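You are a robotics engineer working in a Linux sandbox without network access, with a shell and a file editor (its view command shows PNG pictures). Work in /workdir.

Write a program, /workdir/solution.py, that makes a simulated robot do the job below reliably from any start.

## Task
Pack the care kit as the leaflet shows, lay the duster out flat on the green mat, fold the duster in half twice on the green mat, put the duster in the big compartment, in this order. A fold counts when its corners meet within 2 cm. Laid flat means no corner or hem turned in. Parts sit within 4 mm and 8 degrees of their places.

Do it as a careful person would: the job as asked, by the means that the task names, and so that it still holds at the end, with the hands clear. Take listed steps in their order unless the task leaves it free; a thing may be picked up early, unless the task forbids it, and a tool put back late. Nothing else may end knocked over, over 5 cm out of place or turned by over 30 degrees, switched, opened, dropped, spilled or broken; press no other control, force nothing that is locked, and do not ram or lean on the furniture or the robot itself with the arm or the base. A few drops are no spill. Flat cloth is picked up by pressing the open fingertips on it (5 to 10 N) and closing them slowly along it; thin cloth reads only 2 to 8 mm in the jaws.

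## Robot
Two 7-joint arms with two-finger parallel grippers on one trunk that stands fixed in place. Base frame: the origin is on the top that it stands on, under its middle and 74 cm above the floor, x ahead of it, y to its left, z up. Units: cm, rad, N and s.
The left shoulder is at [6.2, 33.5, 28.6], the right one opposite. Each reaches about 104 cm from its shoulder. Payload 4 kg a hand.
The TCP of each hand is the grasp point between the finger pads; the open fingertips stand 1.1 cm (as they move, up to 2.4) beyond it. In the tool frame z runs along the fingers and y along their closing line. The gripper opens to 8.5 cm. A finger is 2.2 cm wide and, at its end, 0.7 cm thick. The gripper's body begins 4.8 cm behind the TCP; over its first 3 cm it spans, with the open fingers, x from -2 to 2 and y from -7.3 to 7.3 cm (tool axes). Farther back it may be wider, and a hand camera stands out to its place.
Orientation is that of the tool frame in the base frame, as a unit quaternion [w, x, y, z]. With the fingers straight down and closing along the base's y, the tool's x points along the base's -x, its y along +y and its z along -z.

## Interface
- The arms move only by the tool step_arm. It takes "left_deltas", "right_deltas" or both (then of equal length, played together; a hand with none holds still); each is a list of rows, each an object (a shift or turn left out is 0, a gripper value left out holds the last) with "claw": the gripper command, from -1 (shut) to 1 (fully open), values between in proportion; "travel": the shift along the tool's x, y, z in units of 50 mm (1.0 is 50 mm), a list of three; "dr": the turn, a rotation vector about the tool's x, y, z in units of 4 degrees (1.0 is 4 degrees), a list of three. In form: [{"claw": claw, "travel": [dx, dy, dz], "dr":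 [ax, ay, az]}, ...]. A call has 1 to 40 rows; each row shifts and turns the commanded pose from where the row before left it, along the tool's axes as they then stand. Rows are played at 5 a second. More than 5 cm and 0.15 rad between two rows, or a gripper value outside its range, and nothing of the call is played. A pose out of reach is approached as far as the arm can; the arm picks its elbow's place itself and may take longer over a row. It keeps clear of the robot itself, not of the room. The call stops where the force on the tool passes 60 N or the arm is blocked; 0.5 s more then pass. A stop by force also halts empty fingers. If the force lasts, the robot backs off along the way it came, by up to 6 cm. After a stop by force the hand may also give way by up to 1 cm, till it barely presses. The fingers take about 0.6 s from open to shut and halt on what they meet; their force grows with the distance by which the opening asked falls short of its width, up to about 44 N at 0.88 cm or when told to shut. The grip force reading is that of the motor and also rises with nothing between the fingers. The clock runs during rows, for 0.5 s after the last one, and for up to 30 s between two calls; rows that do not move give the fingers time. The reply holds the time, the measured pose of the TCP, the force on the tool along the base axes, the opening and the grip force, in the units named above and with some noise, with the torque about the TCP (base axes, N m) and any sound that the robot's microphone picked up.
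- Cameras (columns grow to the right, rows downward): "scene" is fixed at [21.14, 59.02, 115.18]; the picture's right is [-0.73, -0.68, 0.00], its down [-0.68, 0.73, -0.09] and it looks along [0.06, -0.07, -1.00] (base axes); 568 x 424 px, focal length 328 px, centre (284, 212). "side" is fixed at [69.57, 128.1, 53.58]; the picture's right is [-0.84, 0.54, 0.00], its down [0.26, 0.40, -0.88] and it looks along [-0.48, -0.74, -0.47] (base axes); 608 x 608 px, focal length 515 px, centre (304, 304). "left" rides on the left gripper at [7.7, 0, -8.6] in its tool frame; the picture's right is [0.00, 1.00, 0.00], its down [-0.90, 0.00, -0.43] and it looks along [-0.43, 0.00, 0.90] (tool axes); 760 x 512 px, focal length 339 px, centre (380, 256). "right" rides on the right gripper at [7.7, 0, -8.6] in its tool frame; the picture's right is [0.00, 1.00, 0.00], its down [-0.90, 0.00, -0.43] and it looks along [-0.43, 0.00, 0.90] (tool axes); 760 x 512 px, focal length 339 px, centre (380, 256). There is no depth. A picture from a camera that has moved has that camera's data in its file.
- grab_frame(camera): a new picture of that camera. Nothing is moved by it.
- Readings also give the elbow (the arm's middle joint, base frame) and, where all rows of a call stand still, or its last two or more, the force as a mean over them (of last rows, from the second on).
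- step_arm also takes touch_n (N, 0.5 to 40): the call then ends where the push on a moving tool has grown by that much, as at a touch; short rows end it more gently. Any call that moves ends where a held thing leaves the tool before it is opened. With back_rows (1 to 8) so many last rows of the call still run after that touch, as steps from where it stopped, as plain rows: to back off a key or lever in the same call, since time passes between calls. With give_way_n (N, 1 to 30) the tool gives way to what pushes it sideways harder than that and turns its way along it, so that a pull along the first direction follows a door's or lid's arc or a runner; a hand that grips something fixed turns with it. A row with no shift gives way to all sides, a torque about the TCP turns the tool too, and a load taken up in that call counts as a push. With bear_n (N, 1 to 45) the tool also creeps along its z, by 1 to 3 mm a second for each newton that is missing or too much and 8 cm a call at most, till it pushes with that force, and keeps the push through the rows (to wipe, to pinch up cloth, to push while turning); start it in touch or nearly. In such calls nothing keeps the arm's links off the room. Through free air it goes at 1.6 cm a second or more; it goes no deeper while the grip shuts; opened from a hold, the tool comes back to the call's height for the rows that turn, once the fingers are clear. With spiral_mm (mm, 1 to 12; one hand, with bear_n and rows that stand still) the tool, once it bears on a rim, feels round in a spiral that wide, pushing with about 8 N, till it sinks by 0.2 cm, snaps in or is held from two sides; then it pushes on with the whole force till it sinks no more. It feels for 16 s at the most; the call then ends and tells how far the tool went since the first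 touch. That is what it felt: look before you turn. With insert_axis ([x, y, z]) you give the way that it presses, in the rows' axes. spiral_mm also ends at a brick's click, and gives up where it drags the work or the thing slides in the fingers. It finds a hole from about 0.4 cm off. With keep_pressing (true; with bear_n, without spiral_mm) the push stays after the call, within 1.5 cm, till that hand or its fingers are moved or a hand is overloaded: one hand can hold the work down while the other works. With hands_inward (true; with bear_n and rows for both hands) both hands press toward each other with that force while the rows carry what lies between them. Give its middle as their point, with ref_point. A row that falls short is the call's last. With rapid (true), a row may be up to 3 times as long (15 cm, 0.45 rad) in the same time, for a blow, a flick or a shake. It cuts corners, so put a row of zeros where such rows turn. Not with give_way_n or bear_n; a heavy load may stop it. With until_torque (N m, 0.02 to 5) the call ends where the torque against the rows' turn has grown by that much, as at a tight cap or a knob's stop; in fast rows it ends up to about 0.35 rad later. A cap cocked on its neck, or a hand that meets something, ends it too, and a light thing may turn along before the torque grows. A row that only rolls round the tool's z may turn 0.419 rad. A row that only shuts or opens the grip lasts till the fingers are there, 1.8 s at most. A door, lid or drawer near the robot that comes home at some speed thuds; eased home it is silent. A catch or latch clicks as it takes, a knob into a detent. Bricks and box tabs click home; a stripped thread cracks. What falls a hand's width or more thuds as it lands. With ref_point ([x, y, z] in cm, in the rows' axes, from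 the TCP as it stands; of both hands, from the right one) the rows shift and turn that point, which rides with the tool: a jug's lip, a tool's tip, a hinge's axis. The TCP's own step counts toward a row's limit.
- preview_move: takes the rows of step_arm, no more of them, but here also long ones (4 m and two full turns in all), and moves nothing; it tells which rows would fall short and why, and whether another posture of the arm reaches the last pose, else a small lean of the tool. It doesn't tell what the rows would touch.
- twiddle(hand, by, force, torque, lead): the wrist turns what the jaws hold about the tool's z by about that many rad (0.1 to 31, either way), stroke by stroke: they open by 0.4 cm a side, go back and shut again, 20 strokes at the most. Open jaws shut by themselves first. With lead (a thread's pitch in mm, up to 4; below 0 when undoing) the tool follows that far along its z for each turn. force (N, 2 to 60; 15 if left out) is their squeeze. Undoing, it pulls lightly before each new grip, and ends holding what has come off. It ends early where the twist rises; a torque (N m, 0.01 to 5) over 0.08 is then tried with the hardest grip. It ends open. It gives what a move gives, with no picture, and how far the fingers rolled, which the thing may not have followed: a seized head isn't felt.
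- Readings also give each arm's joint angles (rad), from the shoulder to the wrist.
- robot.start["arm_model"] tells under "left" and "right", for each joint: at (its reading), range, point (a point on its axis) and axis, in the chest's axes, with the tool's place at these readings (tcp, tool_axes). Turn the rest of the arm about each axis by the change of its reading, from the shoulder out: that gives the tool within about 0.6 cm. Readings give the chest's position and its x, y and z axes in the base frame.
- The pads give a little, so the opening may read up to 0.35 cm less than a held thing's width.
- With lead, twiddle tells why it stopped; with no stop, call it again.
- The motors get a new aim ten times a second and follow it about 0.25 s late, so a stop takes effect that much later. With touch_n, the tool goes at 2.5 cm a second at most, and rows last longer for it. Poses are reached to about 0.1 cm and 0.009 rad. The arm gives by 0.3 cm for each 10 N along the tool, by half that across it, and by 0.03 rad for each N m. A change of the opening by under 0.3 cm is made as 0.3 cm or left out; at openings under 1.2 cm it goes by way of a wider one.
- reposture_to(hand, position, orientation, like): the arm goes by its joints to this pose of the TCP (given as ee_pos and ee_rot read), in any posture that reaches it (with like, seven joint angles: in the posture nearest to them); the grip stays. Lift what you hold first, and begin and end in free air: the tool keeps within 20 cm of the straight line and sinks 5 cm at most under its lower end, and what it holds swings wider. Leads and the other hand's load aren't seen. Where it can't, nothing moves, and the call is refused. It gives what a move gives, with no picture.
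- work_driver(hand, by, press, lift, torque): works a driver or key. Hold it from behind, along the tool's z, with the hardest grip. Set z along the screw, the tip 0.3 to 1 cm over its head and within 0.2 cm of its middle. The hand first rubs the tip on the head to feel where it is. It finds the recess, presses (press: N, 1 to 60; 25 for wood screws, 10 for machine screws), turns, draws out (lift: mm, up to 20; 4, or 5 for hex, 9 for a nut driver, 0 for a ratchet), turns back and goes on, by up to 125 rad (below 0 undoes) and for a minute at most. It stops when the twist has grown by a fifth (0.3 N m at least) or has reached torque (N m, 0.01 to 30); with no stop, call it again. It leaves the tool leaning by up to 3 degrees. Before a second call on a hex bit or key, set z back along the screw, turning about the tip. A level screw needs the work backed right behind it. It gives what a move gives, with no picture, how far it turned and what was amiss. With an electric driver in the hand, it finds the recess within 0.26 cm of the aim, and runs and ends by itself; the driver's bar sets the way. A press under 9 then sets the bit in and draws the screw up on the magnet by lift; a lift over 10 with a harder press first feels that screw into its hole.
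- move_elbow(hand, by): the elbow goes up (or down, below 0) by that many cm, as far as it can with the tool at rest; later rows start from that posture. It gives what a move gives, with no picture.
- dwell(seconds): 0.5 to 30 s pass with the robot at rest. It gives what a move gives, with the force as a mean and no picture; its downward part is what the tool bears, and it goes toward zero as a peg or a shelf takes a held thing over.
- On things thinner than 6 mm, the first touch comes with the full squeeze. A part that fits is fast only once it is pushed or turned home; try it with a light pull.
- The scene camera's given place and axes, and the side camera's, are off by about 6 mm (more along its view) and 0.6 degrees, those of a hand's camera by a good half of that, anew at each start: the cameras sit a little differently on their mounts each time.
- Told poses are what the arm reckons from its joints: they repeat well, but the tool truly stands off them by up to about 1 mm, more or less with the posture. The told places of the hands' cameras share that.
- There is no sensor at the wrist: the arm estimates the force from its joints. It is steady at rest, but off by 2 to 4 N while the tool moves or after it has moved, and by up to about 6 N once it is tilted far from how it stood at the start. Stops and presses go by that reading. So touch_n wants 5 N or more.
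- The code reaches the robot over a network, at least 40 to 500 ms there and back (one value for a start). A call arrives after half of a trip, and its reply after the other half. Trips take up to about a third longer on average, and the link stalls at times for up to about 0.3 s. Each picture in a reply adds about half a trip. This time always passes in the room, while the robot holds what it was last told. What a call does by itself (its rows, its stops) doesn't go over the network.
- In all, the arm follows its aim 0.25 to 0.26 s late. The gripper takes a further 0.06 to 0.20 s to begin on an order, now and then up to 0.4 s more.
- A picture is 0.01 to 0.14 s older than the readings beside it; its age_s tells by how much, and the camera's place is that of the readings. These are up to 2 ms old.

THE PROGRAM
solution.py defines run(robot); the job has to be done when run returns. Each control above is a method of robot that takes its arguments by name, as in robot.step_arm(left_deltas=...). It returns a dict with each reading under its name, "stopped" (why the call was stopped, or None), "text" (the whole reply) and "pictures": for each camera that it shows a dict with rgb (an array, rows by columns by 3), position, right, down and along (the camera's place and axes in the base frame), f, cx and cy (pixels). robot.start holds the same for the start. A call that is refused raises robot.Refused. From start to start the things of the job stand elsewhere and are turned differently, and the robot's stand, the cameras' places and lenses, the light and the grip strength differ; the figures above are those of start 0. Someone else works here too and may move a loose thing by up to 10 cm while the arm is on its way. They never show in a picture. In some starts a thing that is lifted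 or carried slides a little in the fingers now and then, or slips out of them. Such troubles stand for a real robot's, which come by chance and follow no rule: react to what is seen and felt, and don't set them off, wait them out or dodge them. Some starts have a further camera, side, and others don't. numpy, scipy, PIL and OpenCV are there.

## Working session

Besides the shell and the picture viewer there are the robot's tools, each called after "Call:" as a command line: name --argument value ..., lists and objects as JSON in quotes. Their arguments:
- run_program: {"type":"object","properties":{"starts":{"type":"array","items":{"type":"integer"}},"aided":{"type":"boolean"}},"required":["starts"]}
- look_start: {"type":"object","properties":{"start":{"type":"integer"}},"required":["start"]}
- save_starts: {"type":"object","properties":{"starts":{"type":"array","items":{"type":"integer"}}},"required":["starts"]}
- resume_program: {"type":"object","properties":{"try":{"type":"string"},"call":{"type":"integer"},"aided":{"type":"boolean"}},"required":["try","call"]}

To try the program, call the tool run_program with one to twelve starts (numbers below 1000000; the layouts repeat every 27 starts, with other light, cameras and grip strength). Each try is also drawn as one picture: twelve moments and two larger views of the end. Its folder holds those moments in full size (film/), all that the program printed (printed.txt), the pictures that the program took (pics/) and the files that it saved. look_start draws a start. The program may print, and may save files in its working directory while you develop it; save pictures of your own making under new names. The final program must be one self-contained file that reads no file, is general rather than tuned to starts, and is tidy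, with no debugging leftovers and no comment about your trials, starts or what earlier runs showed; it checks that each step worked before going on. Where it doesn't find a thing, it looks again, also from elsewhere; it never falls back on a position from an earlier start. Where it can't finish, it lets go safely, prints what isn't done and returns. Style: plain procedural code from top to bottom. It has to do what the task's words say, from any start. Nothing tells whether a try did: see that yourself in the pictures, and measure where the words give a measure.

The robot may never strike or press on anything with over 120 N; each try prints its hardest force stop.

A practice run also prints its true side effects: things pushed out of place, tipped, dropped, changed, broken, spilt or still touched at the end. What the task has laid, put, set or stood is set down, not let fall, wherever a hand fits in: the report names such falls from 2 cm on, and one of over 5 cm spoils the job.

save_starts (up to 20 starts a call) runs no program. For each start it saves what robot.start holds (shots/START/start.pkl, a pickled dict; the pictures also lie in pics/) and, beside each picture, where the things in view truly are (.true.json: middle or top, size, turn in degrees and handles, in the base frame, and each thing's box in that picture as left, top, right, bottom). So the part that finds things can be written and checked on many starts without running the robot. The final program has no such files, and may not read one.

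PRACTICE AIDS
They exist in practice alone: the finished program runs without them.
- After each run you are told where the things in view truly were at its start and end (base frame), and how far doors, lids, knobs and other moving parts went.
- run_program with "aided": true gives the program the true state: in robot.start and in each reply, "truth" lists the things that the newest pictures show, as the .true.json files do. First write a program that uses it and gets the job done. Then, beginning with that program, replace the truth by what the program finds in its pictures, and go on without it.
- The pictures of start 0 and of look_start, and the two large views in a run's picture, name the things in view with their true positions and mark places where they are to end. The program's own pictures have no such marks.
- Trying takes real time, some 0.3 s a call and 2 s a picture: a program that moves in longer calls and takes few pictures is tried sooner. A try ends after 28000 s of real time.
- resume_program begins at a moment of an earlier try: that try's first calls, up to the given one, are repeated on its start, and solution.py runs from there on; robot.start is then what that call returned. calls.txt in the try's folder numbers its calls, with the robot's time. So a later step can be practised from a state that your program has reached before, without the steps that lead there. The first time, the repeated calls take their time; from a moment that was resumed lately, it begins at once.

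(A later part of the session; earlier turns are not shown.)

```bash
cd /workdir; cat src/pack.py; cat dev/common.py dev/e16.py dev/e8.py
```

```text
# ---------------------------------------------------------------- packing
CLEAR_Z, MAT_Z, MAT_HALF = 10.5, 0.2, 17.9


def fly(goal, hand="left", **options):
    """Takes the hand to the pose over everything on the table."""
    now = S["aim"][hand]
    return glide({hand: [raised(now, max(0, CLEAR_Z + 2.5 - now[2])), goal]}, step=4.9, **options)


def view_from(xy, z, yaw):
    fly(pose(xy, z, yaw))
    return picture()


def find_case():
    """Finds the case and, from its pockets seen from three sides, the error of the left camera's mount."""
    for shift, yaw in (((10, 31), 0), ((28, 38), -np.pi / 2), ((5, 52), -np.pi / 2), ((30, 15), -np.pi)):
        views = [view_from(S["shoulder"]["left"][:2] + shift, 28, yaw)]
        case = search_case(views[0])
        if case is not None:
            middle = case[:2, 3]
            views += [view_from(middle + (-8, 15), 25, -np.pi / 2), view_from(middle + (6, 10), 21, -np.pi)]
            case, error, share = fit_case(views, case, calibrate=True)
            log("CASE", case[:2, 3], bearing(case[:, 0]) * 57.3, error[:3], error[3:] * 57.3, share, S["match"])  # DEV
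            if share > 0.5:
                S["mount"]["left"], S["case"] = error, case
                return [mounted(view, error) for view in views]
    raise Unfinished("the case was not found")


def case_in(views):
    """Corrects the case's place by the views. Tells whether it is still about where it was."""
    case, _, share = fit_case(views, S["case"])
    log("case", share, (case - S["case"])[:2, 3])  # DEV
    if share > 0.2:
        S["case"] = case
    return share > 0.2


def note_parts(views, fallen=None):
    """Notes where the unpacked parts are. The slide comes last, as the dark ends of the others look like its bore."""
    for name in sorted(PARTS, key=lambda name: name == "steel slide"):
        place = None if name in S["packed"] else search_part(name, views, name == fallen)
        if place is not None:
            S["parts"][name] = place
            log("found", name, S["share"], off_truth(name, place))  # DEV


def look_for(name, spots):
    """Looks at these spots, then all around the case, each time from three sides, until the part is seen."""
    S["parts"].pop(name, None)
    for spot in spots + [S["case"][:2, 3] + shift for shift in ((-5, 18), (0, 0), (14, 16), (-18, 12), (2, -22))]:
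        views = [view_from(spot - 7 * heading(yaw), 23, yaw) for yaw in (-0.8, -2.3, -3.7)]
        note_parts(views, name)
        if name in S["parts"]:
            return
    raise Unfinished(f"the {name} was not found")


def obstacles(but):
    """Points on the case's walls and on the other parts."""
    walls = np.vstack([border((0, 0), CASE_SIZE - 0.4, RIM_Z, 160), np.linspace((DIVIDER_X, -10, RIM_Z), (DIVIDER_X, 10, RIM_Z), 30)])
    points = [carried(S["case"], walls)]
    for name, place in S["parts"].items():
        if name != but:
            points += [carried(place, border(middle, size, z)) for _, middle, size, *heights in PARTS[name]["solids"] for z in heights]
    return np.vstack(points)


def ground_at(point):
    """The height of what lies under the point: the tray, the big compartment's floor or the table."""
    x, y, _ = carried(np.linalg.inv(S["case"]), point)
    return 0 if np.any(np.abs([x, y]) > CASE_SIZE / 2) else TRAY_Z if x < DIVIDER_X else FLOOR_Z


def room_for(p, gap, points):
    """The least distance between the points and the gripper that comes down to this pose."""
    x, y, z = np.abs(carried(np.linalg.inv(tool_place(p)), points) - [0, 0, 50]).T
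    height = z - 50 + fingertips(gap)
    across = x - np.interp(height, [3, 4, 9, 10], [1.1, 2, 2, 4.3])
    along = y - np.interp(height, [0, 3, 5.5, 8], [gap / 2 + 0.8, gap / 2 + 1.5, gap / 2 + 3.6, gap / 8 + 6.2])
    return np.max([across, along, -height], axis=0).min()


def tips_at(point, yaw, lean, gap):
    """The pose with the middle of the fingertips at the point, leaned so that both tips are equally high."""
    p = pose(point, point[2], yaw, lean * heading(yaw))
    p[:3] -= fingertips(gap) * axes(p)[:, 2]
    return p


def yaw_on(place, hold):
    """The hand's yaw for the hold on a part at this place."""
    return bearing(place[:2, :2] @ heading(hold[1] + np.pi / 2)) - np.pi / 2


def plan_grasp(name, place, goal, holds, ways):
    """The best of the holds on the part, the pose for taking it and the hand's yaw at the goal."""
    points, best = obstacles(name), (np.inf,)
    for rank, hold in enumerate(holds):
        own, width = yaw_on(place, hold), hold[2]
        tips = carried(place, hold[0])
        tips[2] = max(tips[2] - 0.6 * (not upright(place)), ground_at(tips) + 0.3)
        for lean, yaw in itertools.product((0, 0.08, -0.08, 0.16, -0.16, 0.3, -0.3), own + np.arange(-3, 2) * np.pi if ways else np.arange(-5.5, 1.2, 0.1)):
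            if 8 * abs(lean) > best[0]:
                break
            turns = yaw_on(goal, hold) - own + np.arange(-4, 5) * 2 * np.pi / ways if ways else np.array([-np.pi / 2 - yaw])
            grasp = tips_at(tips, yaw, lean, width)
            ends = [tips_at(carried(goal, hold[0]), yaw + turn, lean, width) for turn in turns]
            hard = strain("left", np.array(ends + [grasp, raised(grasp, 9)]), S["aim"]["right"])
            k = np.argmin(hard[:-2] + 0.1 * np.abs(turns))
            toward_leaflet = max(0, S["case"][0, 3] - tips[0] - 14) / 10 * (1 + np.cos(yaw - 0.6))
            cost = (hard[k] + hard[-2] + 0.3 * hard[-1] + 8 * abs(lean) + 0.1 * abs(turns[k]) + toward_leaflet + 0.5 * rank
                    + 5 * max(0, 1.0 - room_for(grasp, width + 1.2, points)))
            if cost < best[0]:
                best = cost, hold, grasp, ends[k][3]
    log("grasp", name, best, room_for(best[2], best[1][2] + 1.2, points))  # DEV
    return best[1:]


def seize(name, hold):
    """Shuts the fingers on the part. Returns its place in the tool's frame, or None if they hold nothing of its width."""
    grip(["left"], hold[2] - 0.8)
    log("gripped", name, opening("left"), S["reply"]["left_gripper_force"], force("left"))  # DEV
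    inside = np.linalg.inv(tool_place(measured("left"))) @ S["parts"][name]
    inside[1, 3] -= carried(inside, hold[0])[1]
    return inside if abs(opening("left") - hold[2] + 0.05) < 0.4 else None


def take(name, goal, holds, ways):
    """Grips the part after a close look. Returns the hold, its place in the tool's frame and the yaw for the goal, or None."""
    hold, grasp, _ = plan_grasp(name, S["parts"][name], goal, holds, ways)
    fly(raised(grasp, CLEAR_Z + 2.3 - grasp[2]), gap=8.5)
    view = picture()
    place = fit_part(name, S["parts"][name], [view], [0.5, 0.5, 0, 0, 0, 0.1 * bool(ways)])[0]
    log("close look", name, likeness(name, place, [view]), off_truth(name, place))  # DEV
    if likeness(name, place, [view]) < 0.3:
        return None
    S["parts"][name] = place
    hold, grasp, yaw = plan_grasp(name, place, goal, holds, ways)
    if not (move({"left": [raised(grasp, CLEAR_Z + 2.3 - grasp[2])]}, gap=hold[2] + 1.2) and move({"left": [grasp]}, touch_n=9)):
        return None
    inside = seize(name, hold)
    return None if inside is None else (hold, inside, yaw)


def pose_for(place, inside, yaw):
    """The hand's pose, at about this yaw, that has the held part at the place."""
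    tool = place @ np.linalg.inv(inside)
    return pose_of(tool[:3, 3], tool[:3, :3], yaw)


def carry(name, inside, goal):
    """Carries the held part, no higher than needed, to over the goal pose. Tells whether it got there."""
    now, points = S["aim"]["left"], obstacles(name)
    near = distance.cdist(points[:, :2], np.linspace(now[:2], goal[:2], 30)).min(1)
    height = max(RIM_Z, np.max(points[:, 2] - np.interp(near, [5, 9, 10, 11], [0, 4, 4, 10]))) + 1.0
    return glide({"left": [raised(p, max(0, height - lowest(name, tool_place(p) @ inside))) for p in (now, goal)]}, step=3)


def holding(hold):
    return "left the tool" not in (S["reply"]["stopped"] or "") and abs(opening("left") - hold[2]) < 0.5


def set_on_mat(name, inside, goal):
    """Lowers the held part at the goal pose until it touches the mat."""
    goal = raised(goal, MAT_Z - lowest(name, tool_place(goal) @ inside))
    if carry(name, inside, goal):
        move({"left": [raised(goal, 1.2)]}, touch_n=9)
        move({"left": [raised(goal, -0.3)]}, step=0.3, touch_n=6)


def release():
    """Opens the fingers a little, draws them off along themselves and lifts the hand."""
    grip(["left"], min(8.5, opening("left") + 0.9))
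    back = S["aim"]["left"].copy()
    back[:3] -= 4 * axes(back)[:, 2]
    move({"left": [back, raised(back, max(0, CLEAR_Z + 2.5 - back[2]))]})
    grip(["left"], 8.5)


def in_hand(name, inside, view):
    """The held part's place in the tool's frame as the view shows it, also when it has slid; None if it is not seen there."""
    tool, turn = tool_place(measured("left")), 0.03 * bool(PARTS[name]["ways"])
    S["inside"] = inside  # DEV
    held, match = fit_part(name, tool @ inside, [view], [0.1, 0.1, 0, 0, 0, turn])
    slid, better = fit_part(name, tool @ inside, [view], [0.3, 0.3, 0.3, 0.1, 0.1, turn], 18)
    log("hover", name, match, better, off_truth(name, tool @ inside), off_truth(name, held), off_truth(name, slid))  # DEV
    return None if max(match, better) < 0.25 else np.linalg.inv(tool) @ (slid if better > match + 0.2 else held)


def way_in(name, hold, inside, yaw):
    """The hand's poses from over the pocket down into it. The winder goes in with its knob first."""
    part, pocket = PARTS[name], pocket_place(name)
    own = bearing((axes(pose((0, 0), 0, yaw)) @ inside[:3, :3])[:, 0])
    seat = flat_place(pocket[:2, 3], FLOOR_Z, own + (wrap(bearing(pocket[:, 0]) - own, 2 * np.pi / part["ways"]) if part["ways"] else 0))
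    way = [pose_for(seat @ place_of([shift, 0, z, 0, tilt, 0]), inside, yaw) for shift, z, tilt in part.get("entry", [(0, 1.7, 0)]) + [(0, -0.05, 0)]]
    return [raised(p, max(0, hold[3] - carried(tool_place(p), [(x, 0, fingertips(hold[2])) for x in (-1.1, 1.1)])[:, 2].min())) for p in way]


def insert(name, hold, inside, yaw):
    """Takes the held part to its pocket and lowers it in. Tells whether it sank; if it will not, it is set on the mat."""
    for _ in range(3):
        hover = raised(way_in(name, hold, inside, yaw)[-1], 2.3)
        if np.linalg.norm((hover - S["aim"]["left"])[:2]) > 1:
            carry(name, inside, hover)
        if holding(hold):
            move({"left": [hover]}, touch_n=9)
        if not holding(hold):
            return False
        view = picture()
        seen = in_hand(name, inside, view)
        if seen is None:
            break
        inside = seen
        if not case_in([view]):
            find_case()
            continue
        way = way_in(name, hold, inside, yaw)
        move({"left": way[:1]})
        move({"left": way[1:]}, step=0.3, touch_n=6)
        log("down", name, measured("left")[:3] - way[-1][:3], force("left"))  # DEV
        if way[-1][2] + 0.4 < measured("left")[2] < way[0][2] and holding(hold):
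            S["reply"] = S["robot"].step_arm(left_deltas=[{}] * 3, bear_n=8, spiral_mm=4, insert_axis=(-axes(S["aim"]["left"])[2]).tolist())
            S["aim"]["left"] = measured("left")
            log("spiral", name, measured("left")[:3] - way[-1][:3], force("left"))  # DEV
        if measured("left")[2] < way[-1][2] + 0.4 or not holding(hold):
            return holding(hold)
    set_on_mat(name, inside, pose(work_spot(), 0, yaw, hover[4:]))
    return False


def work_spot():
    return S["mat"] + (8, 5)


def stand_up(name):
    """One step with a part that has fallen over: it is laid on the free mat or, once there, turned a quarter toward upright."""
    part, place = PARTS[name], S["parts"][name]
    point, angle, width, least = min(part["holds"][::-1], key=lambda hold: round(abs(place[2, :2] @ heading(hold[1] + np.pi / 2))))
    angle += np.pi * (place[:2, 2] @ heading(yaw_on(place, (point, angle))) < 0)
    hold = (point[0], point[1], 0.4 * part["height"]), angle, width, least
    tips, yaw, quarters = carried(place, hold[0]), wrap(yaw_on(place, hold)), 1 + (place[2, 2] < -0.7)

    def on_mat(quarters):
        tipped = flat_place(work_spot(), 2, -np.pi / 2) @ place_of([0, 0, 0, 0, quarters * np.pi / 2, 0])
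        return tipped @ flat_place((0, 0), 0, -angle) @ flat_place(np.negative(point), -hold[0][2], 0)

    if np.linalg.norm(tips[:2] - work_spot()) > 6 or abs(yaw + np.pi / 2) > 0.6:
        held = take(name, on_mat(quarters), [hold], 1)
        if held:
            set_on_mat(name, held[1], pose_for(on_mat(quarters), *held[1:]))
        return
    grasp = tips_at(np.r_[tips[:2], max(tips[2], MAT_Z + 1.1)], yaw, -1.05, width)
    fly(raised(grasp, CLEAR_Z), gap=width + 1.6)
    raise_elbows()
    inside = seize(name, hold) if move({"left": [grasp]}, touch_n=9) else None
    if inside is not None:
        set_on_mat(name, inside, pose_for(on_mat(quarters - 1), inside, yaw))


def sits(name):
    """Looks at the part's pocket from two sides and tells whether the part sits in it."""
    part, spot, yaw = PARTS[name], pocket_place(name)[:2, 3], S["aim"]["left"][3]
    views = [view_from(spot + shift, CLEAR_Z + 2.5, yaw) for shift in ((0, 0), (12, 0) - 4 * heading(yaw))]
    case_in(views)
    pocket = pocket_place(name)
    place = fit_part(name, pocket, views, [0.1, 0.1, 0.2, 0.05, 0.05, 0.03 * bool(part["ways"])])[0]
    off = np.linalg.norm(middle_of(name, place) - middle_of(name, pocket))
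    log("sits", name, likeness(name, place, views), off, np.degrees(np.arccos(min(1, place[2, 2]))), off_truth(name, pocket))  # DEV
    return likeness(name, place, views) > 0.4 and off < 0.35 and place[2, 2] > np.cos(np.radians(7))


def pack(name):
    part, spots = PARTS[name], []
    for attempt in range(9):
        if attempt or name not in S["parts"]:
            look_for(name, spots)
        place = S["parts"][name]
        if np.linalg.norm((place - pocket_place(name))[:3, 3]) < 0.6 and sits(name):
            return
        raise_elbows()
        held = take(name, pocket_place(name), part["holds"], part["ways"]) if upright(place) else stand_up(name)
        sank = held and insert(name, *held)
        spots = [S["aim"]["left"][:2]]
        release()
        if sank and sits(name):
            return
    raise Unfinished(f"the {name} is not in its pocket")


def pack_kit():
    S.update(parts={}, packed=[])
    note_parts(find_case())
    for name in PARTS:
        pack(name)
        S["parts"][name] = pocket_place(name)
        S["packed"].append(name)

import time
T0=time.time(); TR={}
def fmt(a):
    if isinstance(a,dict): return "{"+", ".join(f"{k}: {fmt(v)}" for k,v in a.items())+"}"
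    if isinstance(a,(list,tuple,np.ndarray)): return "["+" ".join(fmt(v) for v in a)+"]"
    if isinstance(a,(float,np.floating)): return f"{a:.2f}"
    return str(a)
def log(*a):
    with open("log.txt","a") as f: f.write(f"[{S.get('calls',0)} t{S['reply'].get('clock',0):.0f} r{time.time()-T0:.0f}] "+" ".join(fmt(x) for x in a)+"\n")
def truth(name):
    return TR.get(name)
def dus(tag=""):
    d=truth("duster")
    if d: log("DUSTER",tag, d["own_corners"], d["lies_open"], "top", d["top_z"])
    return d
class Counted:
    def __init__(s,r): s.r=r; s.start=r.start; s.Refused=r.Refused; TR.update({t['name']:t for t in r.start.get('truth',[])})
    def __getattr__(s,n):
        f=getattr(s.r,n)
        def g(*a,**k):
            S["calls"]=S.get("calls",0)+1
            r=f(*a,**k)
            for t in r.get("truth",[]): TR[t["name"]]=t
            return r
        return g
def snap(cam):
    return S["robot"].grab_frame(camera=cam)["pictures"][cam]
def show(name,ring,tips=(),chosen=None):
    import pickle
    S["nshow"]=S.get("nshow",0)+1; log("ROUND",S["nshow"],name)
    corner=np.array([0,S["mat"][1]-46]); c=0.2
    a,b=[from_above(v,v["img"],corner,(48,68),0.4,c) for v in S["last views"]]
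    im=np.clip(np.nan_to_num(np.where(np.isnan(a),b,a),nan=.3)*190,0,255).astype(np.uint8)[:,:,::-1].copy()
    f=lambda p:tuple(int(round(x)) for x in ((np.array(p[:2])-corner)/c)[::-1])
    d=truth("duster")
    if ring is not None: cv2.polylines(im,[np.int32([f(p) for p in ring])],True,(255,255,255),1)
    if d:
        for i,p in enumerate(d["own_corners"]): cv2.putText(im,str(i),(f(p)[0]-4,f(p)[1]+4),0,0.4,(255,0,0),2)
    for t in tips: cv2.line(im,f(t["at"]),f(t["at"]-2*t["way"]),(0,0,0),1)
    for h,t in (chosen or {}).items(): cv2.circle(im,f(t["at"]),8,(0,0,255) if h=="right" else (255,255,0),2)
    cv2.putText(im,f"{S['nshow']} {name} {d and d['lies_open']}",(3,235),0,0.45,(255,255,255),1)
    cv2.imwrite(f"v{S['nshow']:02d}.png",im)
    with open("states.pkl","ab") as fh: pickle.dump(dict(n=S["nshow"],name=name,ring=ring,truth=d,chosen=chosen,k=S.get("nkeep"),left_at=S.get("creased"),call=S.get("calls")),fh)
def layout(robot):
    xs=[(1.6,77.1),(-5.5,83.9),(-3.2,95.6),(2.7,84.4),(12.6,87.4),(5.5,88.9),(30.4,88.5),(3.8,83.5),(13.5,88.6),(-13.5,83.5),(39.5,96.8),(9.3,88.3),(-8.9,90.9),(27.9,90.8),(12.9,91.8),(14.9,93.3),(21.3,96.2),(-9.0,88.7),(22.6,87.5),(16.6,86.4),(26.5,93.3),(6.6,95.7),(2.7,75.5),(14.5,95.4),(10.0,87.7),(40.3,96.0),(21.8,96.0)]
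    return int(np.argmin(np.linalg.norm(np.array(xs)-truth("cleaner bottle")["centre"][:2],axis=1)))
def remarks():
    return " | ".join(t for t in S["reply"]["text"].split("\n") if t.split(":")[0] not in S["robot"].start and "joints allow" not in t)[:400]
def off_truth(name,place):
    t=truth(name)
    if t is None or place is None: return None
    return middle_of(name,place)-t["centre"], round(wrap(np.degrees(bearing(place[:,0]))-t["yaw"],90),1) if PARTS[name]["ways"] else "", "tilt %d/%s"%(np.degrees(np.arccos(min(1,place[2,2]))),t.get("tilt"))
def keep(shot,hand):
    import pickle,inspect
    S["nkeep"]=S.get("nkeep",0)+1
    d={k:v for k,v in shot.items() if k!="rgb"}
    d.update(png=cv2.imencode(".png",shot["rgb"])[1],hand=hand,tool=tool_place(measured(hand)),gap=opening(hand),truth=dict(TR),mount=dict(S["mount"]),white=dict(S["white"]),case=S.get("case"),parts=dict(S.get("parts",{})),by=[f.function for f in inspect.stack()[2:5]],inside=S.get("inside"),mat=S.get("mat"),edge=S.get("edge"))
    pickle.dump(d,open(f"k{S['nkeep']:03d}.pkl","wb"))
def trace(x):
    import pickle
    with open("trace.pkl","ab") as f: pickle.dump((S.get("calls"),x),f)
def true_corners(): return np.array(truth("duster")["own_corners"])
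def rel(tag):
    if truth("duster"): c=true_corners(); log("HOLD",tag,{h:(opening(h),np.sort(np.linalg.norm(c-tips_of(measured(h)),axis=1))[:2]) for h in HANDS})
def seen(ring,folds,taken):
    d=truth("duster")
    if d:
        c=true_corners(); log("SEEN",folds,int(taken),"open",d["lies_open"],"top",d["top_z"],"dist",distance.pdist(c[:,:2]),"z",c[:,2],"mid",c.mean(0)[:2]-S["mat"],c)
    if S["reply"]["clock"]>S.get("limit",1e9): show("end",ring); raise Unfinished("dev limit")
RNG=np.random.default_rng()
def run(robot):
    begin(Counted(robot)); S["limit"]=400
    S["v"]=dict(close=RNG.choice(["across","way"]),gap=RNG.choice([3.4,4.5]),deep=6.0,d2=3.3,back=2.0); log("VARIANT",S["v"])
    try:
        park("right"); find_case(); find_mat(); duster_job(); log("DONE")
    except Unfinished as e: print(e); log("FAIL",e)
def sabotage(name, tilt, xy, z):
    """drops the part on purpose"""
    part=PARTS[name]
    hold,inside,yaw=take(name,pocket_place(name),part["holds"][-1:],part["ways"])
    g=pose(S["case"][:2,3]+xy,z,-np.pi/2,tilt*heading(-np.pi/2))
    carry(name,inside,g); grip(["left"],8.5); S["robot"].dwell(seconds=1)
    spots=[S["aim"]["left"][:2]]; release()
    log("DROPPED",name,truth(name))
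    look_for(name,spots)
def run(robot):
    begin(Counted(robot))
    S["mat"]=np.array(truth("green mat")["top"][:2]); L=layout(robot)
    raise_elbows()
    try:
        tests={0:[("steel slide",.6,(8,14),8),("string wax stick",.6,(6,0),8)],4:[("lemon oil bottle",.6,(-9,2),9),("fret eraser",.9,(6,0),7)],
               7:[("cleaner bottle",.6,(6,12),9),("steel slide",.6,(6,0),8)]}.get(L)
        if tests:
            S.update(parts={}, packed=[]); note_parts(find_case())
            for t in tests:
                try:
                    sabotage(*t); pack(t[0]); S["parts"][t[0]]=pocket_place(t[0]); S["packed"].append(t[0])
                except Unfinished as e: print(e)
        else: pack_kit()
    except Unfinished as e:
        print("Not done:", e)
    log("END")
```

```bash
cd /workdir; cat dev/vm.py dev/sum.py dev/t12.py dev/bench.py
```

```text
"""vm.py RUN start[:lo-hi]...: montage of round pictures"""
import sys,glob,cv2,numpy as np
T=[]
for a in sys.argv[2:]:
    s,_,r=a.partition(':'); F=sorted(glob.glob(f'/workdir/runs/{sys.argv[1]}_start{s}/v??.png'))
    if r: lo,hi=map(int,r.split('-')); F=F[lo-1:hi]
    for f in F:
        im=cv2.imread(f); cv2.putText(im,s,(310,15),0,0.5,(0,0,255),2); T.append(im)
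n=6; T+=[np.zeros_like(T[0])]*(-len(T)%n)
cv2.imwrite('/tmp/a.png',np.vstack([np.hstack(T[i:i+n]) for i in range(0,len(T),n)]))
"""sum.py RUN: one line per round"""
import sys,glob,re
num=lambda s:[float(x) for x in re.findall(r'-?\d+\.\d+',s)]
for d in sorted(glob.glob(f'/workdir/runs/{sys.argv[1]}_*')):
    if len(sys.argv)>2 and d.split('start')[1] not in sys.argv[2:]: continue
    print('==',d.split('/')[-1],end=' '); line=''
    for l in open(d+'/log.txt'):
        b=l.split('] ',1)[1].strip()
        if b.startswith('VARIANT'): print(b[8:])
        elif b.startswith('SEEN'):
            n=num(b); print(line+' -> %.2f'%n[0]+(' z'+','.join('%.1f'%x for x in n[8:12]) if n[0]>.93 or b[5]!='0' else '')+(' d'+','.join('%.1f'%x for x in n[2:8]) if b[5]!='0' else ''),end=''); line='\n'; op=n[0]; fo=b[5]
        elif b.startswith('shape?'):
            n=num(b)
            if (op>.93 and n[0]>20) or (fo!='0' and n[0]<20): print(' | a%.2f %.2f s'%(n[2],n[3])+','.join('%.1f'%x for x in n[4:8])+' b'+','.join('%.1f'%x for x in n[8:12]),end='')
        elif b.startswith('ROUND'): line+=b[6:]
        elif b.startswith('HOLD'):
            n=num(b); line+=' ['+' '.join('%.2f@%.1f'%(n[k],n[k+1]) for k in (0,3) if n[k]<2.5)+']'
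        elif b.startswith('SHORT') and 'changed by as much' not in b: line+=' SHORT'
        elif b.startswith('stretched'): n=num(b); line+=' span%.1f>%.1f'%(n[0],n[1])
        elif b.startswith('rim'): line+=' '+b
        elif b.startswith('DUSTER trailed'): line+=' trail'
        elif b.startswith(('DONE','FAIL')): line+=b
    print(line)
import sys; sys.path.insert(0,'/workdir/dev')
from mock import *
import off,glob,time
os.makedirs('/tmp/m',exist_ok=True); os.chdir('/tmp/m'); os.system('rm -f *')
G.begin(G.Counted(Mock())); S=G.S
pics=sorted(glob.glob('/workdir/runs/009_start[346]/pics/0[0-9][1-9]_left.png'))[:6]
it=iter(np.repeat(pics,2))
def pic(hand='left'):
    S['white']={}; S['last view']=off.old_view(vars(G),str(next(it,pics[0]))); return S['last view']
G.picture=pic
S["v"]=dict(close="across",deep=6.5,gap=4.5,d2=3.5,back=2); S["creased"]=[]
real=G.outline_in; G.case_in=lambda v:True
for mat in ((22.7,43),(17.7,48),(22.7,38)):
    print("MAT",mat)
    S.update(mat=np.array(mat),edge=mat[0]+22.4,case=G.flat_place(np.add(mat,(1,29.5)),0,0)); mx,my=mat
    def R(x0,x1,y0,y1): return poly_ring([[x0,y0],[x1,y0],[x1,y1],[x0,y1]])
    seq=[None]*(4*(mat==(22.7,43)))+[R(14,mx+22.3,20,49.5),R(18,mx+22.3,20,49.5),R(12,36.5,20,49.5),R(14,mx+22.3,20,49.5),R(14.3,44,my-15,my+14.8),R(11.3,41,my-15,my+14.8),R(14.3,44,my-15,my+14.8),R(11.3,41,my-15,my+14.8),R(mx+1.3,mx+16,my-16,my+13.8),R(mx+1.3,mx+16,my-16,my-1.3),R(mx,mx+15,my+22,my+37)]
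    def fake(views,z):
        r=seq.pop(0); return real(views,z) if r is None else r
    G.outline_in=fake; t=time.time(); G.duster_job(); print(time.time()-t, S['reply']['clock'])
os.system("grep -E 'ROUND|stroked|SHORT' log.txt")
import os
def ticket():
    for k in range(999):
        try: os.mkdir(f"/tmp/bench/{k}"); return k
        except FileExistsError: pass
def bench(robot,run):
    import pickle,glob
    begin(Counted(robot))
    d=pickle.load(open(sorted(glob.glob(f"/workdir/runs/{run}/k*.pkl"))[-1],"rb")); S.update(mount=d["mount"],white=d["white"],mat=d["mat"],edge=d["edge"],case=d["case"])
    v=S["v"]=VARS[ticket()%len(VARS)]; log("VARIANT",v); dus("start"); return v
def true_box():
    c=true_corners()[:,:2]; k=np.argsort(bearing((c-c.mean(0)).T)); return c[k],k
def err(tag,pairs):
    c=true_corners(); log("ERR",tag,[np.r_[(c[a]-c[b])[:2],c[a][2],c[b][2]] for a,b in pairs],"open",truth("duster")["lies_open"],"top",truth("duster")["top_z"])
```

```bash
cd /workdir; python3 dev/sum.py 052 | cut -c1-200; python3 dev/vm.py 052 55:1-6 56:1-6 57:1-6 58:1-6 59:1-6
```

```text
== 052_start55 {close: way, gap: 4.50, deep: 6.00, d2: 3.30, back: 2.00}
 -> 0.21
1 left [0.65@4.4] trail -> 0.24
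2 right [0.67@2.4 1.03@4.4] span10.8>12.8 -> 0.27
3 left -> 0.28
4 left [0.29@4.9] trail -> 0.32
5 right [0.31@4.8 0.24@5.0] span15.5>17.8 -> 0.54
 -> 0.55
6 hem rim 15.69 44.47 [0.17@2.3 0.19@1.9] span25.2>25.9 -> 1.00 z0.0,0.8,0.3,-0.2 | a0.98 0.99 s0.2,-0.7,-0.4,-0.1 b0.3,0.9,0.5,0.4
7 fold1 [0.24@12.1 0.24@13.1] -> 0.52 z0.3,0.9,0.3,0.3 d1.1,30.6,29.7,29.5,28.6,1.3 | a0.98 1.00 s-0.3,-0.6,-0.3,0.6 b0.7,0.1,0.1,1.3
8 fold2 [0.29@5.8] -> 0.31 z0.5,1.0,3.2,0.3 d2.1,2.9,18.6,3.1,16.4,17.6 | a1.13 1.01 s-0.4,-1.0,0.4,5.7 b0.9,0.3,0.1,0.1 | a0.57 1.01 s-0.4,-15.9,0.4,-9.2 b0.9,0.3,0.1,0.1
9 left [0.19@6.3] trail -> 0.33
10 right [0.19@3.8 0.31@3.1] span18.5>21.4 -> 0.39
11 left [0.24@3.7 0.29@3.7] span15.5>16.4 -> 0.31
12 endFAIL dev limit
== 052_start56 {close: across, gap: 3.40, deep: 6.00, d2: 3.30, back: 2.00}
 -> 0.20
1 left [0.23@6.3] trail -> 0.42
2 right [0.23@6.0 0.47@5.1] span19.2>20.1 -> 0.32
3 right [0.23@5.6 0.21@5.5] span15.7>17.3 -> 0.62
4 left [0.21@5.2 0.21@5.4] span16.5>19.3 -> 0.51
5 right SHORT [0.21@5.0 0.00@4.2] -> 0.50
6 right [0.21@5.0 0.23@3.8] span18.6>19.4 -> 0.40
7 left [0.21@5.3 0.23@3.8] span17.4>21.2 -> 0.53
8 right [0.21@5.3 0.16@5.1] span18.7>20.4 -> 0.50
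9 left [0.21@5.3 0.16@4.4] span15.4>20.1 -> 0.44
 -> 0.45
10 left [0.21@5.1] trail -> 0.30
11 right [0.21@5.3 0.05@4.7] -> 0.30
12 endFAIL dev limit
== 052_start58 {close: across, gap: 4.50, deep: 6.00, d2: 3.30, back: 2.00}
 -> 0.22
1 left [0.72@5.2] trail -> 0.25
2 right [0.53@5.0 0.19@3.8] span16.4>17.4 -> 0.50
3 left [0.19@4.9 0.19@4.2] span16.6>18.7 -> 0.59
4 right [0.19@4.9 0.19@5.5] span18.8>19.9 -> 0.61
5 left [0.19@6.4 0.24@5.5] span16.0>19.1 -> 0.46
6 right [0.19@6.1 0.19@5.8] span16.2>17.7 -> 0.49
7 left [0.24@5.2 0.19@5.9] span17.1>18.4 -> 0.43
8 right [0.24@4.3 0.24@5.6] span15.3>16.0 -> 0.52
9 left [0.19@6.0 0.24@5.6] span15.8>18.6 -> 0.42
 -> 0.43
10 left [0.19@4.0] trail -> 0.36
11 right [0.19@4.0 0.29@6.9] span25.6>27.5 -> 0.48
12 endFAIL dev limit
== 052_start59 {close: across, gap: 3.40, deep: 6.00, d2: 3.30, back: 2.00}
 -> 0.23
1 left [0.20@6.7] trail -> 0.40
2 right [0.20@5.8 0.00@6.1] -> 0.39
3 right SHORT [0.20@5.8 0.04@6.8] -> 0.39
4 right [0.20@5.8 0.20@5.8] span22.4>25.0 -> 0.41
5 left [0.20@4.6 0.20@6.2] span17.7>19.0 -> 0.53
6 right [0.20@3.2 0.20@5.2] span16.9>21.4 SHORT trail -> 0.31
7 left [0.33@4.5 0.20@5.2] span23.8>29.1 -> 0.37
8 right [0.29@4.5 0.20@6.0] span14.3>17.8 -> 0.66
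9 left [0.00@7.7 0.20@5.8] -> 0.67
 -> 0.68
10 hem rim 17.79 44.93 [0.20@2.6 0.20@3.1] span23.6>24.9 -> 1.00 z1.1,0.5,0.3,0.2
11 endFAIL dev limit
== 052_start60 {close: way, gap: 3.40, deep: 6.00, d2: 3.30, back: 2.00}
 -> 0.20
1 left [0.24@5.4] trail -> 0.29
2 right [0.24@2.4 0.36@4.2] span19.0>19.9 -> 0.30
3 left [0.24@5.8 0.36@4.2] span18.1>18.3 -> 0.40
4 right [0.24@5.8 0.20@4.8] span13.0>15.9 -> 0.44
5 left [0.16@5.6 0.20@3.8] span12.2>16.3 SHORT -> 0.37
6 right SHORT SHORT SHORT SHORT -> 0.37
7 right SHORT SHORT SHORT -> 0.37
8 right SHORT SHORT SHORT -> 0.37
 SHORT SHORT -> 0.38
9 left [0.20@5.0] trail -> 0.51
10 right [0.20@5.2 0.20@4.4] span25.9>29.7 -> 0.63
11 left [0.00@5.5 0.20@3.4] -> 0.64
12 left [0.16@5.3 0.20@3.4] span17.9>18.4 SHORT -> 0.73
13 right SHORT SHORT SHORT SHORT -> 0.73
14 endFAIL dev limit
== 052_start61 {close: across, gap: 3.40, deep: 6.00, d2: 3.30, back: 2.00}
 -> 0.20
1 left [0.67@5.5] trail -> 0.23
2 right [0.67@3.8 0.23@6.6] span12.4>15.7 -> 0.42
3 left [0.21@5.1 0.23@9.3] span19.2>23.4 -> 0.37
4 right SHORT [0.21@5.2 0.00@3.5] -> 0.36
5 right [0.21@5.2 0.27@0.7] span17.5>18.8 -> 0.39
6 left [0.23@6.2 0.27@0.9] span15.8>19.3 -> 0.27
7 right [0.23@5.8 0.00@3.2] -> 0.27
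8 right [0.23@5.7 0.40@2.6] span14.7>25.6 -> 0.40
9 right [0.23@6.0 0.21@3.7] span13.5>15.4 -> 0.46
 -> 0.46
10 left [0.21@5.6] trail -> 0.34
11 right [0.21@5.6 0.23@3.1] span20.7>26.0 -> 0.38
12 endFAIL dev limit
== 052_start62 {close: across, gap: 4.50, deep: 6.00, d2: 3.30, back: 2.00}
 -> 0.18
1 left [0.20@4.2] trail -> 0.29
2 right [0.20@7.7 0.24@5.6] span20.1>24.4 -> 0.44
3 left [0.20@4.0 0.24@6.6] span20.1>22.9 -> 0.70
4 right [0.20@4.8 0.20@3.8] span16.0>17.6 -> 0.55
5 left [0.24@5.0 0.20@3.5] span15.2>15.8 -> 0.44
6 right [0.24@4.7 0.20@5.8] span15.8>17.5 -> 0.50
7 left [0.20@5.6 0.20@5.6] span15.8>17.9 -> 0.47
8 right [0.20@5.6 0.20@6.1] span15.8>17.0 -> 0.55
9 left [0.24@5.6 0.20@5.9] span15.9>16.3 -> 0.49
 -> 0.50
10 left [0.24@4.4] trail -> 0.45
11 endFAIL dev limit
== 052_start63 {close: across, gap: 3.40, deep: 6.00, d2: 3.30, back: 2.00}
 -> 0.20
1 left [0.17@5.8] trail -> 0.41
2 right [0.17@8.2 0.00@7.0] -> 0.43
3 right [0.17@8.4 0.17@5.5] span26.8>29.2 -> 0.62
4 left [0.21@6.2 0.17@5.2] span20.1>22.7 -> 0.57
5 right [0.21@6.1 0.17@5.0] span16.2>17.4 -> 0.58
6 left [0.23@6.2 0.17@4.8] span16.7>18.6 -> 0.59
7 right [0.23@6.1 0.17@5.5] span18.3>18.8 -> 0.56
8 left [0.21@6.3 0.17@5.3] span17.4>18.3 -> 0.44
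9 right [0.21@6.2 0.21@5.8] span16.2>17.6 -> 0.56
 -> 0.57
10 left [0.21@5.0] trail -> 0.31
11 right [0.21@4.9 0.40@5.3] span19.7>19.6 -> 0.74
12 endFAIL dev limit
```

View /tmp/a.png

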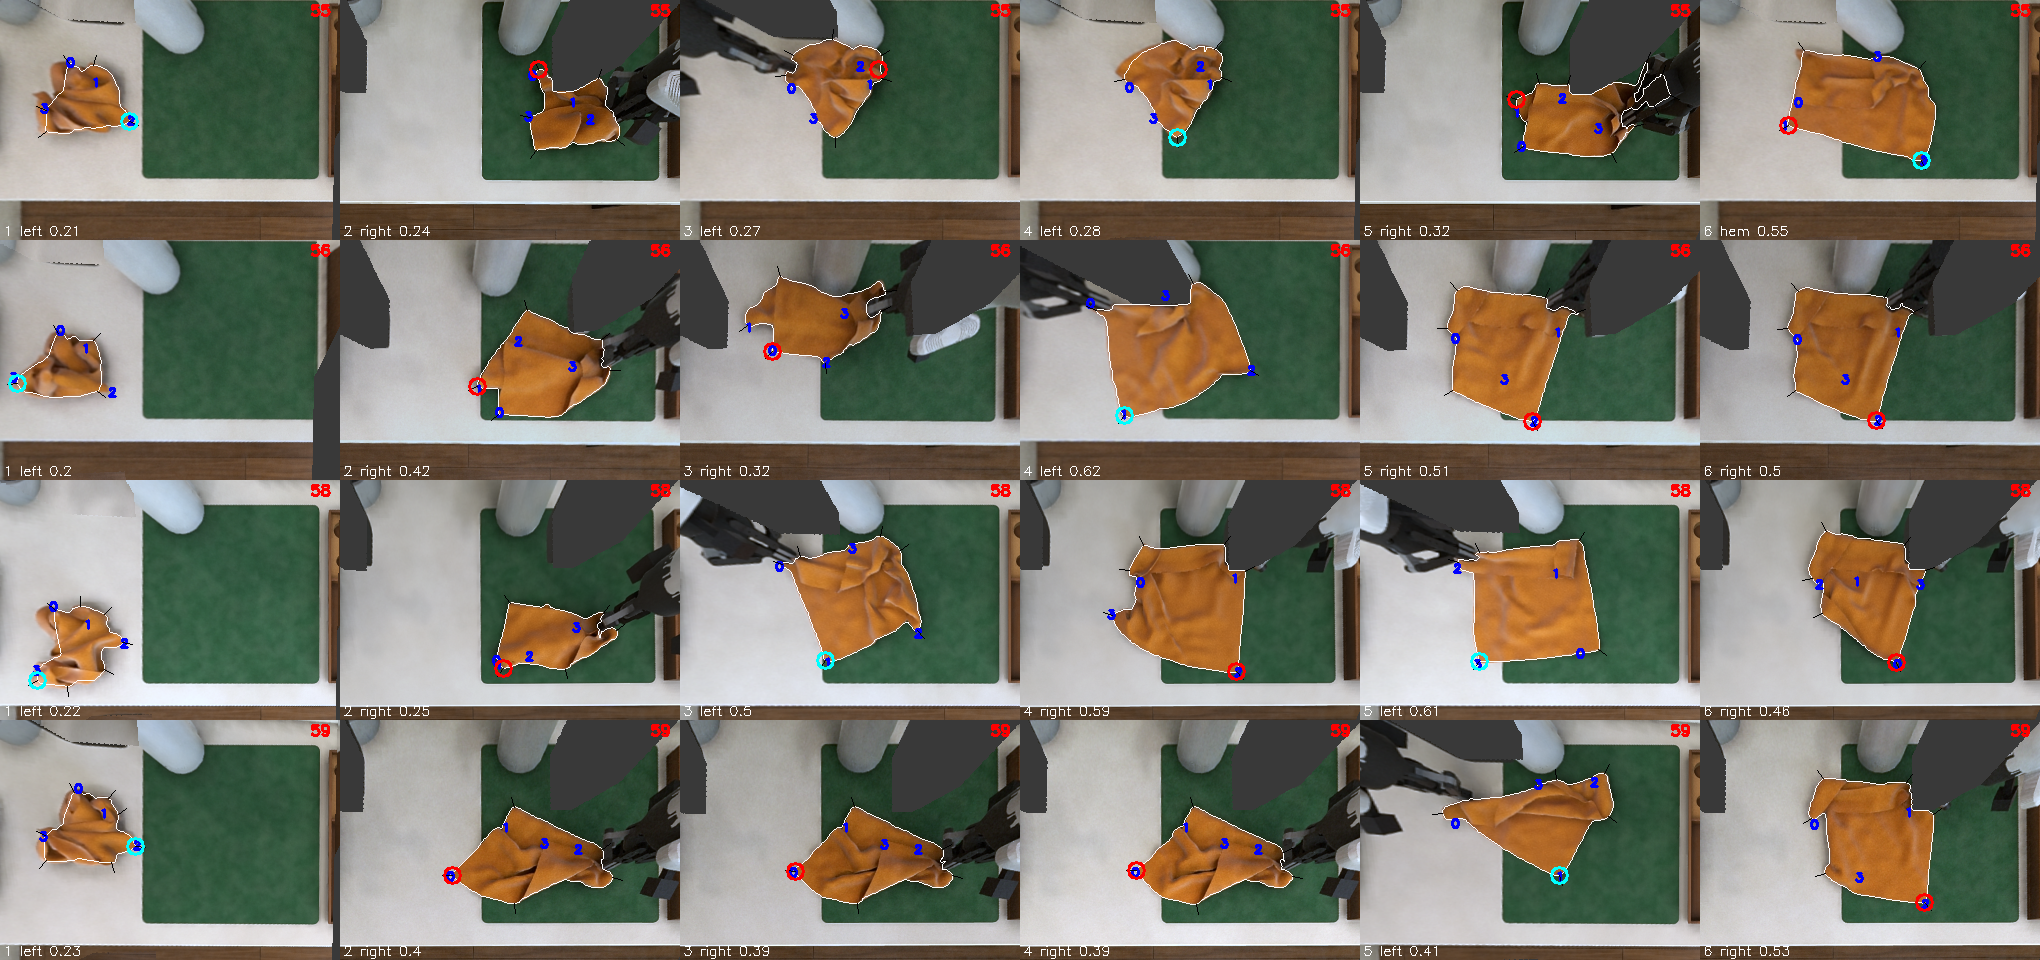

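```bash
cd /workdir; grep -n -A14 "ROUND 5" runs/052_start60/log.txt | cut -c1-330 | tail -8; grep -n SHORT runs/052_start60/log.txt | cut -c1-520 | head -8; cat dev/mock.py; cat dev/t16.py
```

```text
91-[74 t171 r836] move {left: [[28.58 21.71 5.02 -2.34 -0.47 -0.49] [0.05 -0.20 -0.16 0.00 0.01 -0.01] [-0.40 0.80 -2.70] 0.16 [-0.14 0.74 -0.08 2.16 -0.54 0.83 -0.25] [34.18 37.62 59.51]]} None
92-[74 t171 r836] HOLD lifted {left: [0.16 [5.59 5.74]], right: [0.20 [3.83 14.79]]}
93-[75 t176 r886] move {left: [[36.71 36.29 34.30 -0.73 -0.20 -0.01] [-0.04 -0.02 0.08 0.00 -0.00 0.00] [-1.40 -0.80 -0.60] 0.16 [0.46 0.15 0.66 1.62 -0.07 1.60 -2.20] [12.41 30.60 70.10]], right: [[36.12 23.49 34.27 -1.12 0.06 0.26] [0.08 -0.03 0.01 -0.00 -0.00 -0.00] [-3.20 0.80 -1.00] 0.20 [1.01 0.64 -0.07 0.88 -0.04 1.38 0.9
94-[76 t178 r900] move {left: [[36.71 49.20 34.30 -0.73 -0.20 -0.01] [0.04 -10.78 -0.00 0.00 -0.00 -0.01] [-0.40 -1.40 -1.00] 0.16 [0.41 0.16 0.68 1.61 -0.07 1.59 -2.13] [12.90 30.81 70.01]], right: [[36.12 10.58 34.27 -1.12 0.06 0.26] [-0.14 10.87 0.10 -0.00 -0.00 0.00] [-0.90 4.60 -1.10] 0.20 [0.98 0.58 -0.08 0.98 -0.04 1.33 0
95-[76 t178 r900] SHORT {left: [[36.71 49.20 34.30 -0.73 -0.20 -0.01] [36.75 38.42 34.30 -0.73 -0.20 -0.02] [0.41 0.16 0.68 1.61 -0.07 1.59 -2.13]], right: [[36.12 10.58 34.27 -1.12 0.06 0.26] [35.98 21.45 34.37 -1.12 0.05 0.26] [0.98 0.58 -0.08 0.98 -0.04 1.33 0.98]]} stopped in row 8 (right hand): the force on the tool changed
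96-[76 t178 r900] stretched 12.17 16.33 {left: [[-0.40 -1.40 -1.00] 0.16], right: [[-0.90 4.60 -1.10] 0.20]} stopped in row 8 (right hand): the force on the tool changed by as much as was asked; the commanded pose now lies on the row's line, as far along as the tool got
97-[76 t178 r900] DUSTER hanging [[38.20 40.40 30.10] [37.10 25.50 33.20] [28.70 31.40 20.70] [41.30 36.50 12.90]] 0.21 top 34.00
98-[77 t185 r946] move {left: [[16.32 35.38 3.97 -1.03 -0.39 0.64] [0.22 0.05 -0.02 0.00 0.01 0.00] [0.00 -2.20 1.10] 0.16 [1.14 0.92 0.71 2.48 -0.30 0.59 -2.27] [20.79 2.59 53.70]], right: [[15.16 20.39 3.73 -1.57 0.26 0.33] [0.31 -0.06 0.02 -0.00 -0.00 0.00] [-1.50 4.90 -0.40] 0.20 [1.77 0.76 0.36 1.92 0.00 0.15 0.02] [0.80 -4
42:[38 t78 r290] SHORT {left: [[36.65 49.32 34.31 -3.79 -0.17 -0.06] [36.74 40.16 34.38 -3.79 -0.17 -0.06] [-0.33 0.15 -0.09 1.60 -0.01 1.58 0.89]], right: [[36.22 11.16 34.35 -2.68 0.01 0.01] [36.10 20.14 34.39 -2.68 0.01 0.01] [1.14 0.80 0.30 0.55 -0.21 1.80 -0.51]]} stopped in row 4 (left hand): the force on the tool changed by as much as was asked; the commanded pose now lies on the row's line, as far along as the tool got stopped in row 4 (left hand): the force on the tool changed by as much as was asked; the 
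60:[51 t114 r502] SHORT {left: [[36.65 49.35 34.31 -1.12 -0.17 -0.08] [36.69 39.53 34.35 -1.12 -0.17 -0.08] [0.07 0.14 0.38 1.61 -0.08 1.59 -1.71]], right: [[36.22 11.13 34.35 -2.50 0.01 0.02] [36.19 20.96 34.29 -2.51 0.02 0.01] [1.12 0.82 0.25 0.50 -0.18 1.81 -0.36]]} stopped in row 3 (right hand): the force on the tool changed by as much as was asked; the commanded pose now lies on the row's line, as far along as the tool got stopped in row 3 (right hand): the force on the tool changed by as much as was asked; th
77:[63 t147 r709] SHORT {left: [[36.71 49.17 34.31 -2.79 -0.20 0.00] [36.74 38.17 34.32 -2.79 -0.20 0.00] [-0.37 0.16 -0.28 1.59 0.07 1.59 -0.26]], right: [[36.13 11.01 34.34 -2.58 0.05 0.07] [35.93 22.09 34.35 -2.58 0.06 0.07] [1.13 0.76 0.18 0.61 -0.12 1.68 -0.46]]} stopped in row 6 (left hand): the force on the tool changed by as much as was asked; the commanded pose now lies on the row's line, as far along as the tool got stopped in row 6 (left hand): the force on the tool changed by as much as was asked; the c
95:[76 t178 r900] SHORT {left: [[36.71 49.20 34.30 -0.73 -0.20 -0.01] [36.75 38.42 34.30 -0.73 -0.20 -0.02] [0.41 0.16 0.68 1.61 -0.07 1.59 -2.13]], right: [[36.12 10.58 34.27 -1.12 0.06 0.26] [35.98 21.45 34.37 -1.12 0.05 0.26] [0.98 0.58 -0.08 0.98 -0.04 1.33 0.98]]} stopped in row 8 (right hand): the force on the tool changed by as much as was asked; the commanded pose now lies on the row's line, as far along as the tool got stopped in row 8 (right hand): the force on the tool changed by as much as was asked; th
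101:[80 t190 r971] SHORT {right: [[38.45 19.69 34.90 -3.14 -0.20 0.21] [16.70 18.77 15.44 -1.74 0.36 0.39] [2.02 0.54 0.64 1.95 0.08 0.32 -0.19]]} stopped in row 5 (left hand): the arm was blocked (arm near the other arm); the commanded pose is now the measured one right hand out of reach, approached as far as the arm can: row 4 (row 4: the arm would meet the other arm; short by 0.5 cm and 0.017 rad) | stops so far: 1 | stopped in row 5 (left hand): the arm was blocked (arm near the other arm); the commanded pose i
106:[83 t195 r995] SHORT {right: [[19.36 24.23 12.16 1.03 0.60 0.84] [16.75 19.44 14.76 -1.34 0.53 0.52] [1.91 0.56 0.32 2.06 1.45 0.40 -1.22]]} None right hand out of reach, approached as far as the arm can: row 5 (row 5: the arm would meet the other arm; short by 0.2 cm and 0.087 rad) | stops so far: 1
108:[84 t200 r1017] SHORT {right: [[19.69 24.50 7.67 1.03 0.39 0.64] [19.33 23.85 12.58 0.89 0.39 0.63] [1.75 0.63 0.34 2.05 2.39 0.23 0.14]]} None right hand out of reach, approached as far as the arm can: row 18 (row 18: the arm would meet the other arm; short by 0.4 cm and 0.122 rad) | stops so far: 1
110:[86 t206 r1046] SHORT {right: [[17.49 21.66 21.35 0.89 0.60 0.59] [17.82 21.69 16.93 0.88 0.56 0.72] [2.02 0.59 0.50 2.16 2.22 0.41 0.18]]} None right hand out of reach, approached as far as the arm can: row 3 (row 3: the arm would meet the other arm; short by 0.5 cm and 0.017 rad) | stops so far: 1
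"""a kinematic stand-in for the robot: pictures are drawn from a polygon, to catch coding errors"""
import sys,pickle,numpy as np,cv2,os
sys.path.insert(0,'/workdir')
from scipy.spatial.transform import Rotation
import solution as G
class Mock:
    class Refused(Exception): pass
    def __init__(s):
        s.start=pickle.load(open('/workdir/shots/0/start.pkl','rb')); s.r={k:v for k,v in s.start.items()}; s.r['text']=''; s.r['stopped']=None
        s.yaw={h:None for h in G.HANDS}; s.n=0; s.hold=0.25
        s.start['truth']=[dict(name='duster',own_corners=[[0,0,0]]*4,lies_open=0,top_z=0)]
    def step_arm(s,left_deltas=None,right_deltas=None,**o):
        for h,rows in (('left',left_deltas),('right',right_deltas)):
            if not rows: continue
            assert len(rows)<=40
            p=np.array(s.r[h+'_ee_pos'],float); R=Rotation.from_quat(np.roll(s.r[h+'_ee_rot'],-1)).as_matrix()
            if s.yaw[h] is None: s.yaw[h]=G.S['aim'][h][3]
            for k,row in enumerate(rows):
                if o.get('touch_n')==6 and k>2: s.r['stopped']='touch'; break
                t=np.array(row.get('travel',[0,0,0]))*5; d=np.array(row.get('dr',[0,0,0]))*np.radians(4)
                assert np.linalg.norm(t)<=5.001 and np.linalg.norm(d)<=.1501,(t,d)
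                p=p+R@t; R=R@G.rot(d); q=G.pose_of(p,R,s.yaw[h]); s.yaw[h]=q[3]
                if 'claw' in row: s.r[h+'_opening']=max(s.hold,(row['claw']+1)*4.25)
                st=G.strain(h,q[None],G.S['aim'][G.other(h)])[0]
                if st>1.5 and not (left_deltas and right_deltas): print('strain',h,q.round(2),round(st,1))
            else: s.r['stopped']=None
            s.r[h+'_ee_pos']=p.tolist(); s.r[h+'_ee_rot']=np.roll(Rotation.from_matrix(R).as_quat(),1).tolist()
            az=G.bearing(p-G.WRIST*R[:,2]-G.S['shoulder'][h]); j=list(s.r[h+'_joint angles']); j[6]=(s.yaw[h]-az+np.pi)*(-1 if h=='left' else 1); s.r[h+'_joint angles']=j
            s.r[h+'_elbow']=G.skeleton(h,G.pose_of(p,R,s.yaw[h])[None])[0,-1].tolist()
        s.r['clock']+=0.6+0.2*len(left_deltas or right_deltas)
        return dict(s.r)
def poly_ring(P):
    P=np.array(P,float); P=np.vstack([P,P[:1]]); run=np.r_[0,np.cumsum(np.linalg.norm(np.diff(P,axis=0),axis=1))]
    return np.column_stack([np.interp(np.arange(0,run[-1],G.STEP),run,c) for c in P.T])
"""features of tip pairs on the far side vs truth"""
import sys; sys.path.insert(0,'/workdir/dev')
import off,glob,pickle,numpy as np,itertools
G=off.source('head','motion','see','kit','pack','cloth')
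def states(d):
    with open(d+'/states.pkl','rb') as f:
        while True:
            try: yield pickle.load(f)
            except EOFError: return
for d in sorted(sum([glob.glob(f'/workdir/runs/{r}_*') for r in sys.argv[1:]],[])):
    for s in states(d):
        ring=s['ring']
        if ring is None or s['truth']['lies_open']>0.9: continue
        C=np.array(s['truth']['own_corners'])
        for a,b in itertools.permutations(G['tips_on'](ring),2):
            line=b['at']-a['at']; L=np.linalg.norm(line); arc=(b['k']-a['k'])%len(ring)*.25
            if 19<L<32 and line[1]/L>0.7 and 24.5<arc<34 and max(a['angle'],b['angle'])<2.1:
                dd=[np.linalg.norm(C[:,:2]-t['at'],axis=1) for t in (a,b)]; ok=max(x.min() for x in dd)<1.8 and (dd[0].argmin()-dd[1].argmin())%2==1
                print('OK ' if ok else '-- ',d[-11:],s['n'],'open %.2f L%.1f arc%.1f dir%4.0f bow%.1f ang %.2f %.2f'%(s['truth']['lies_open'],L,arc,np.degrees(np.arctan2(-line[0],line[1])),G['bow'](ring,a,b),a['angle'],b['angle']),'d %.1f %.1f'%(dd[0].min(),dd[1].min()),'area %.2f'%(G['area'](ring)/888))
```

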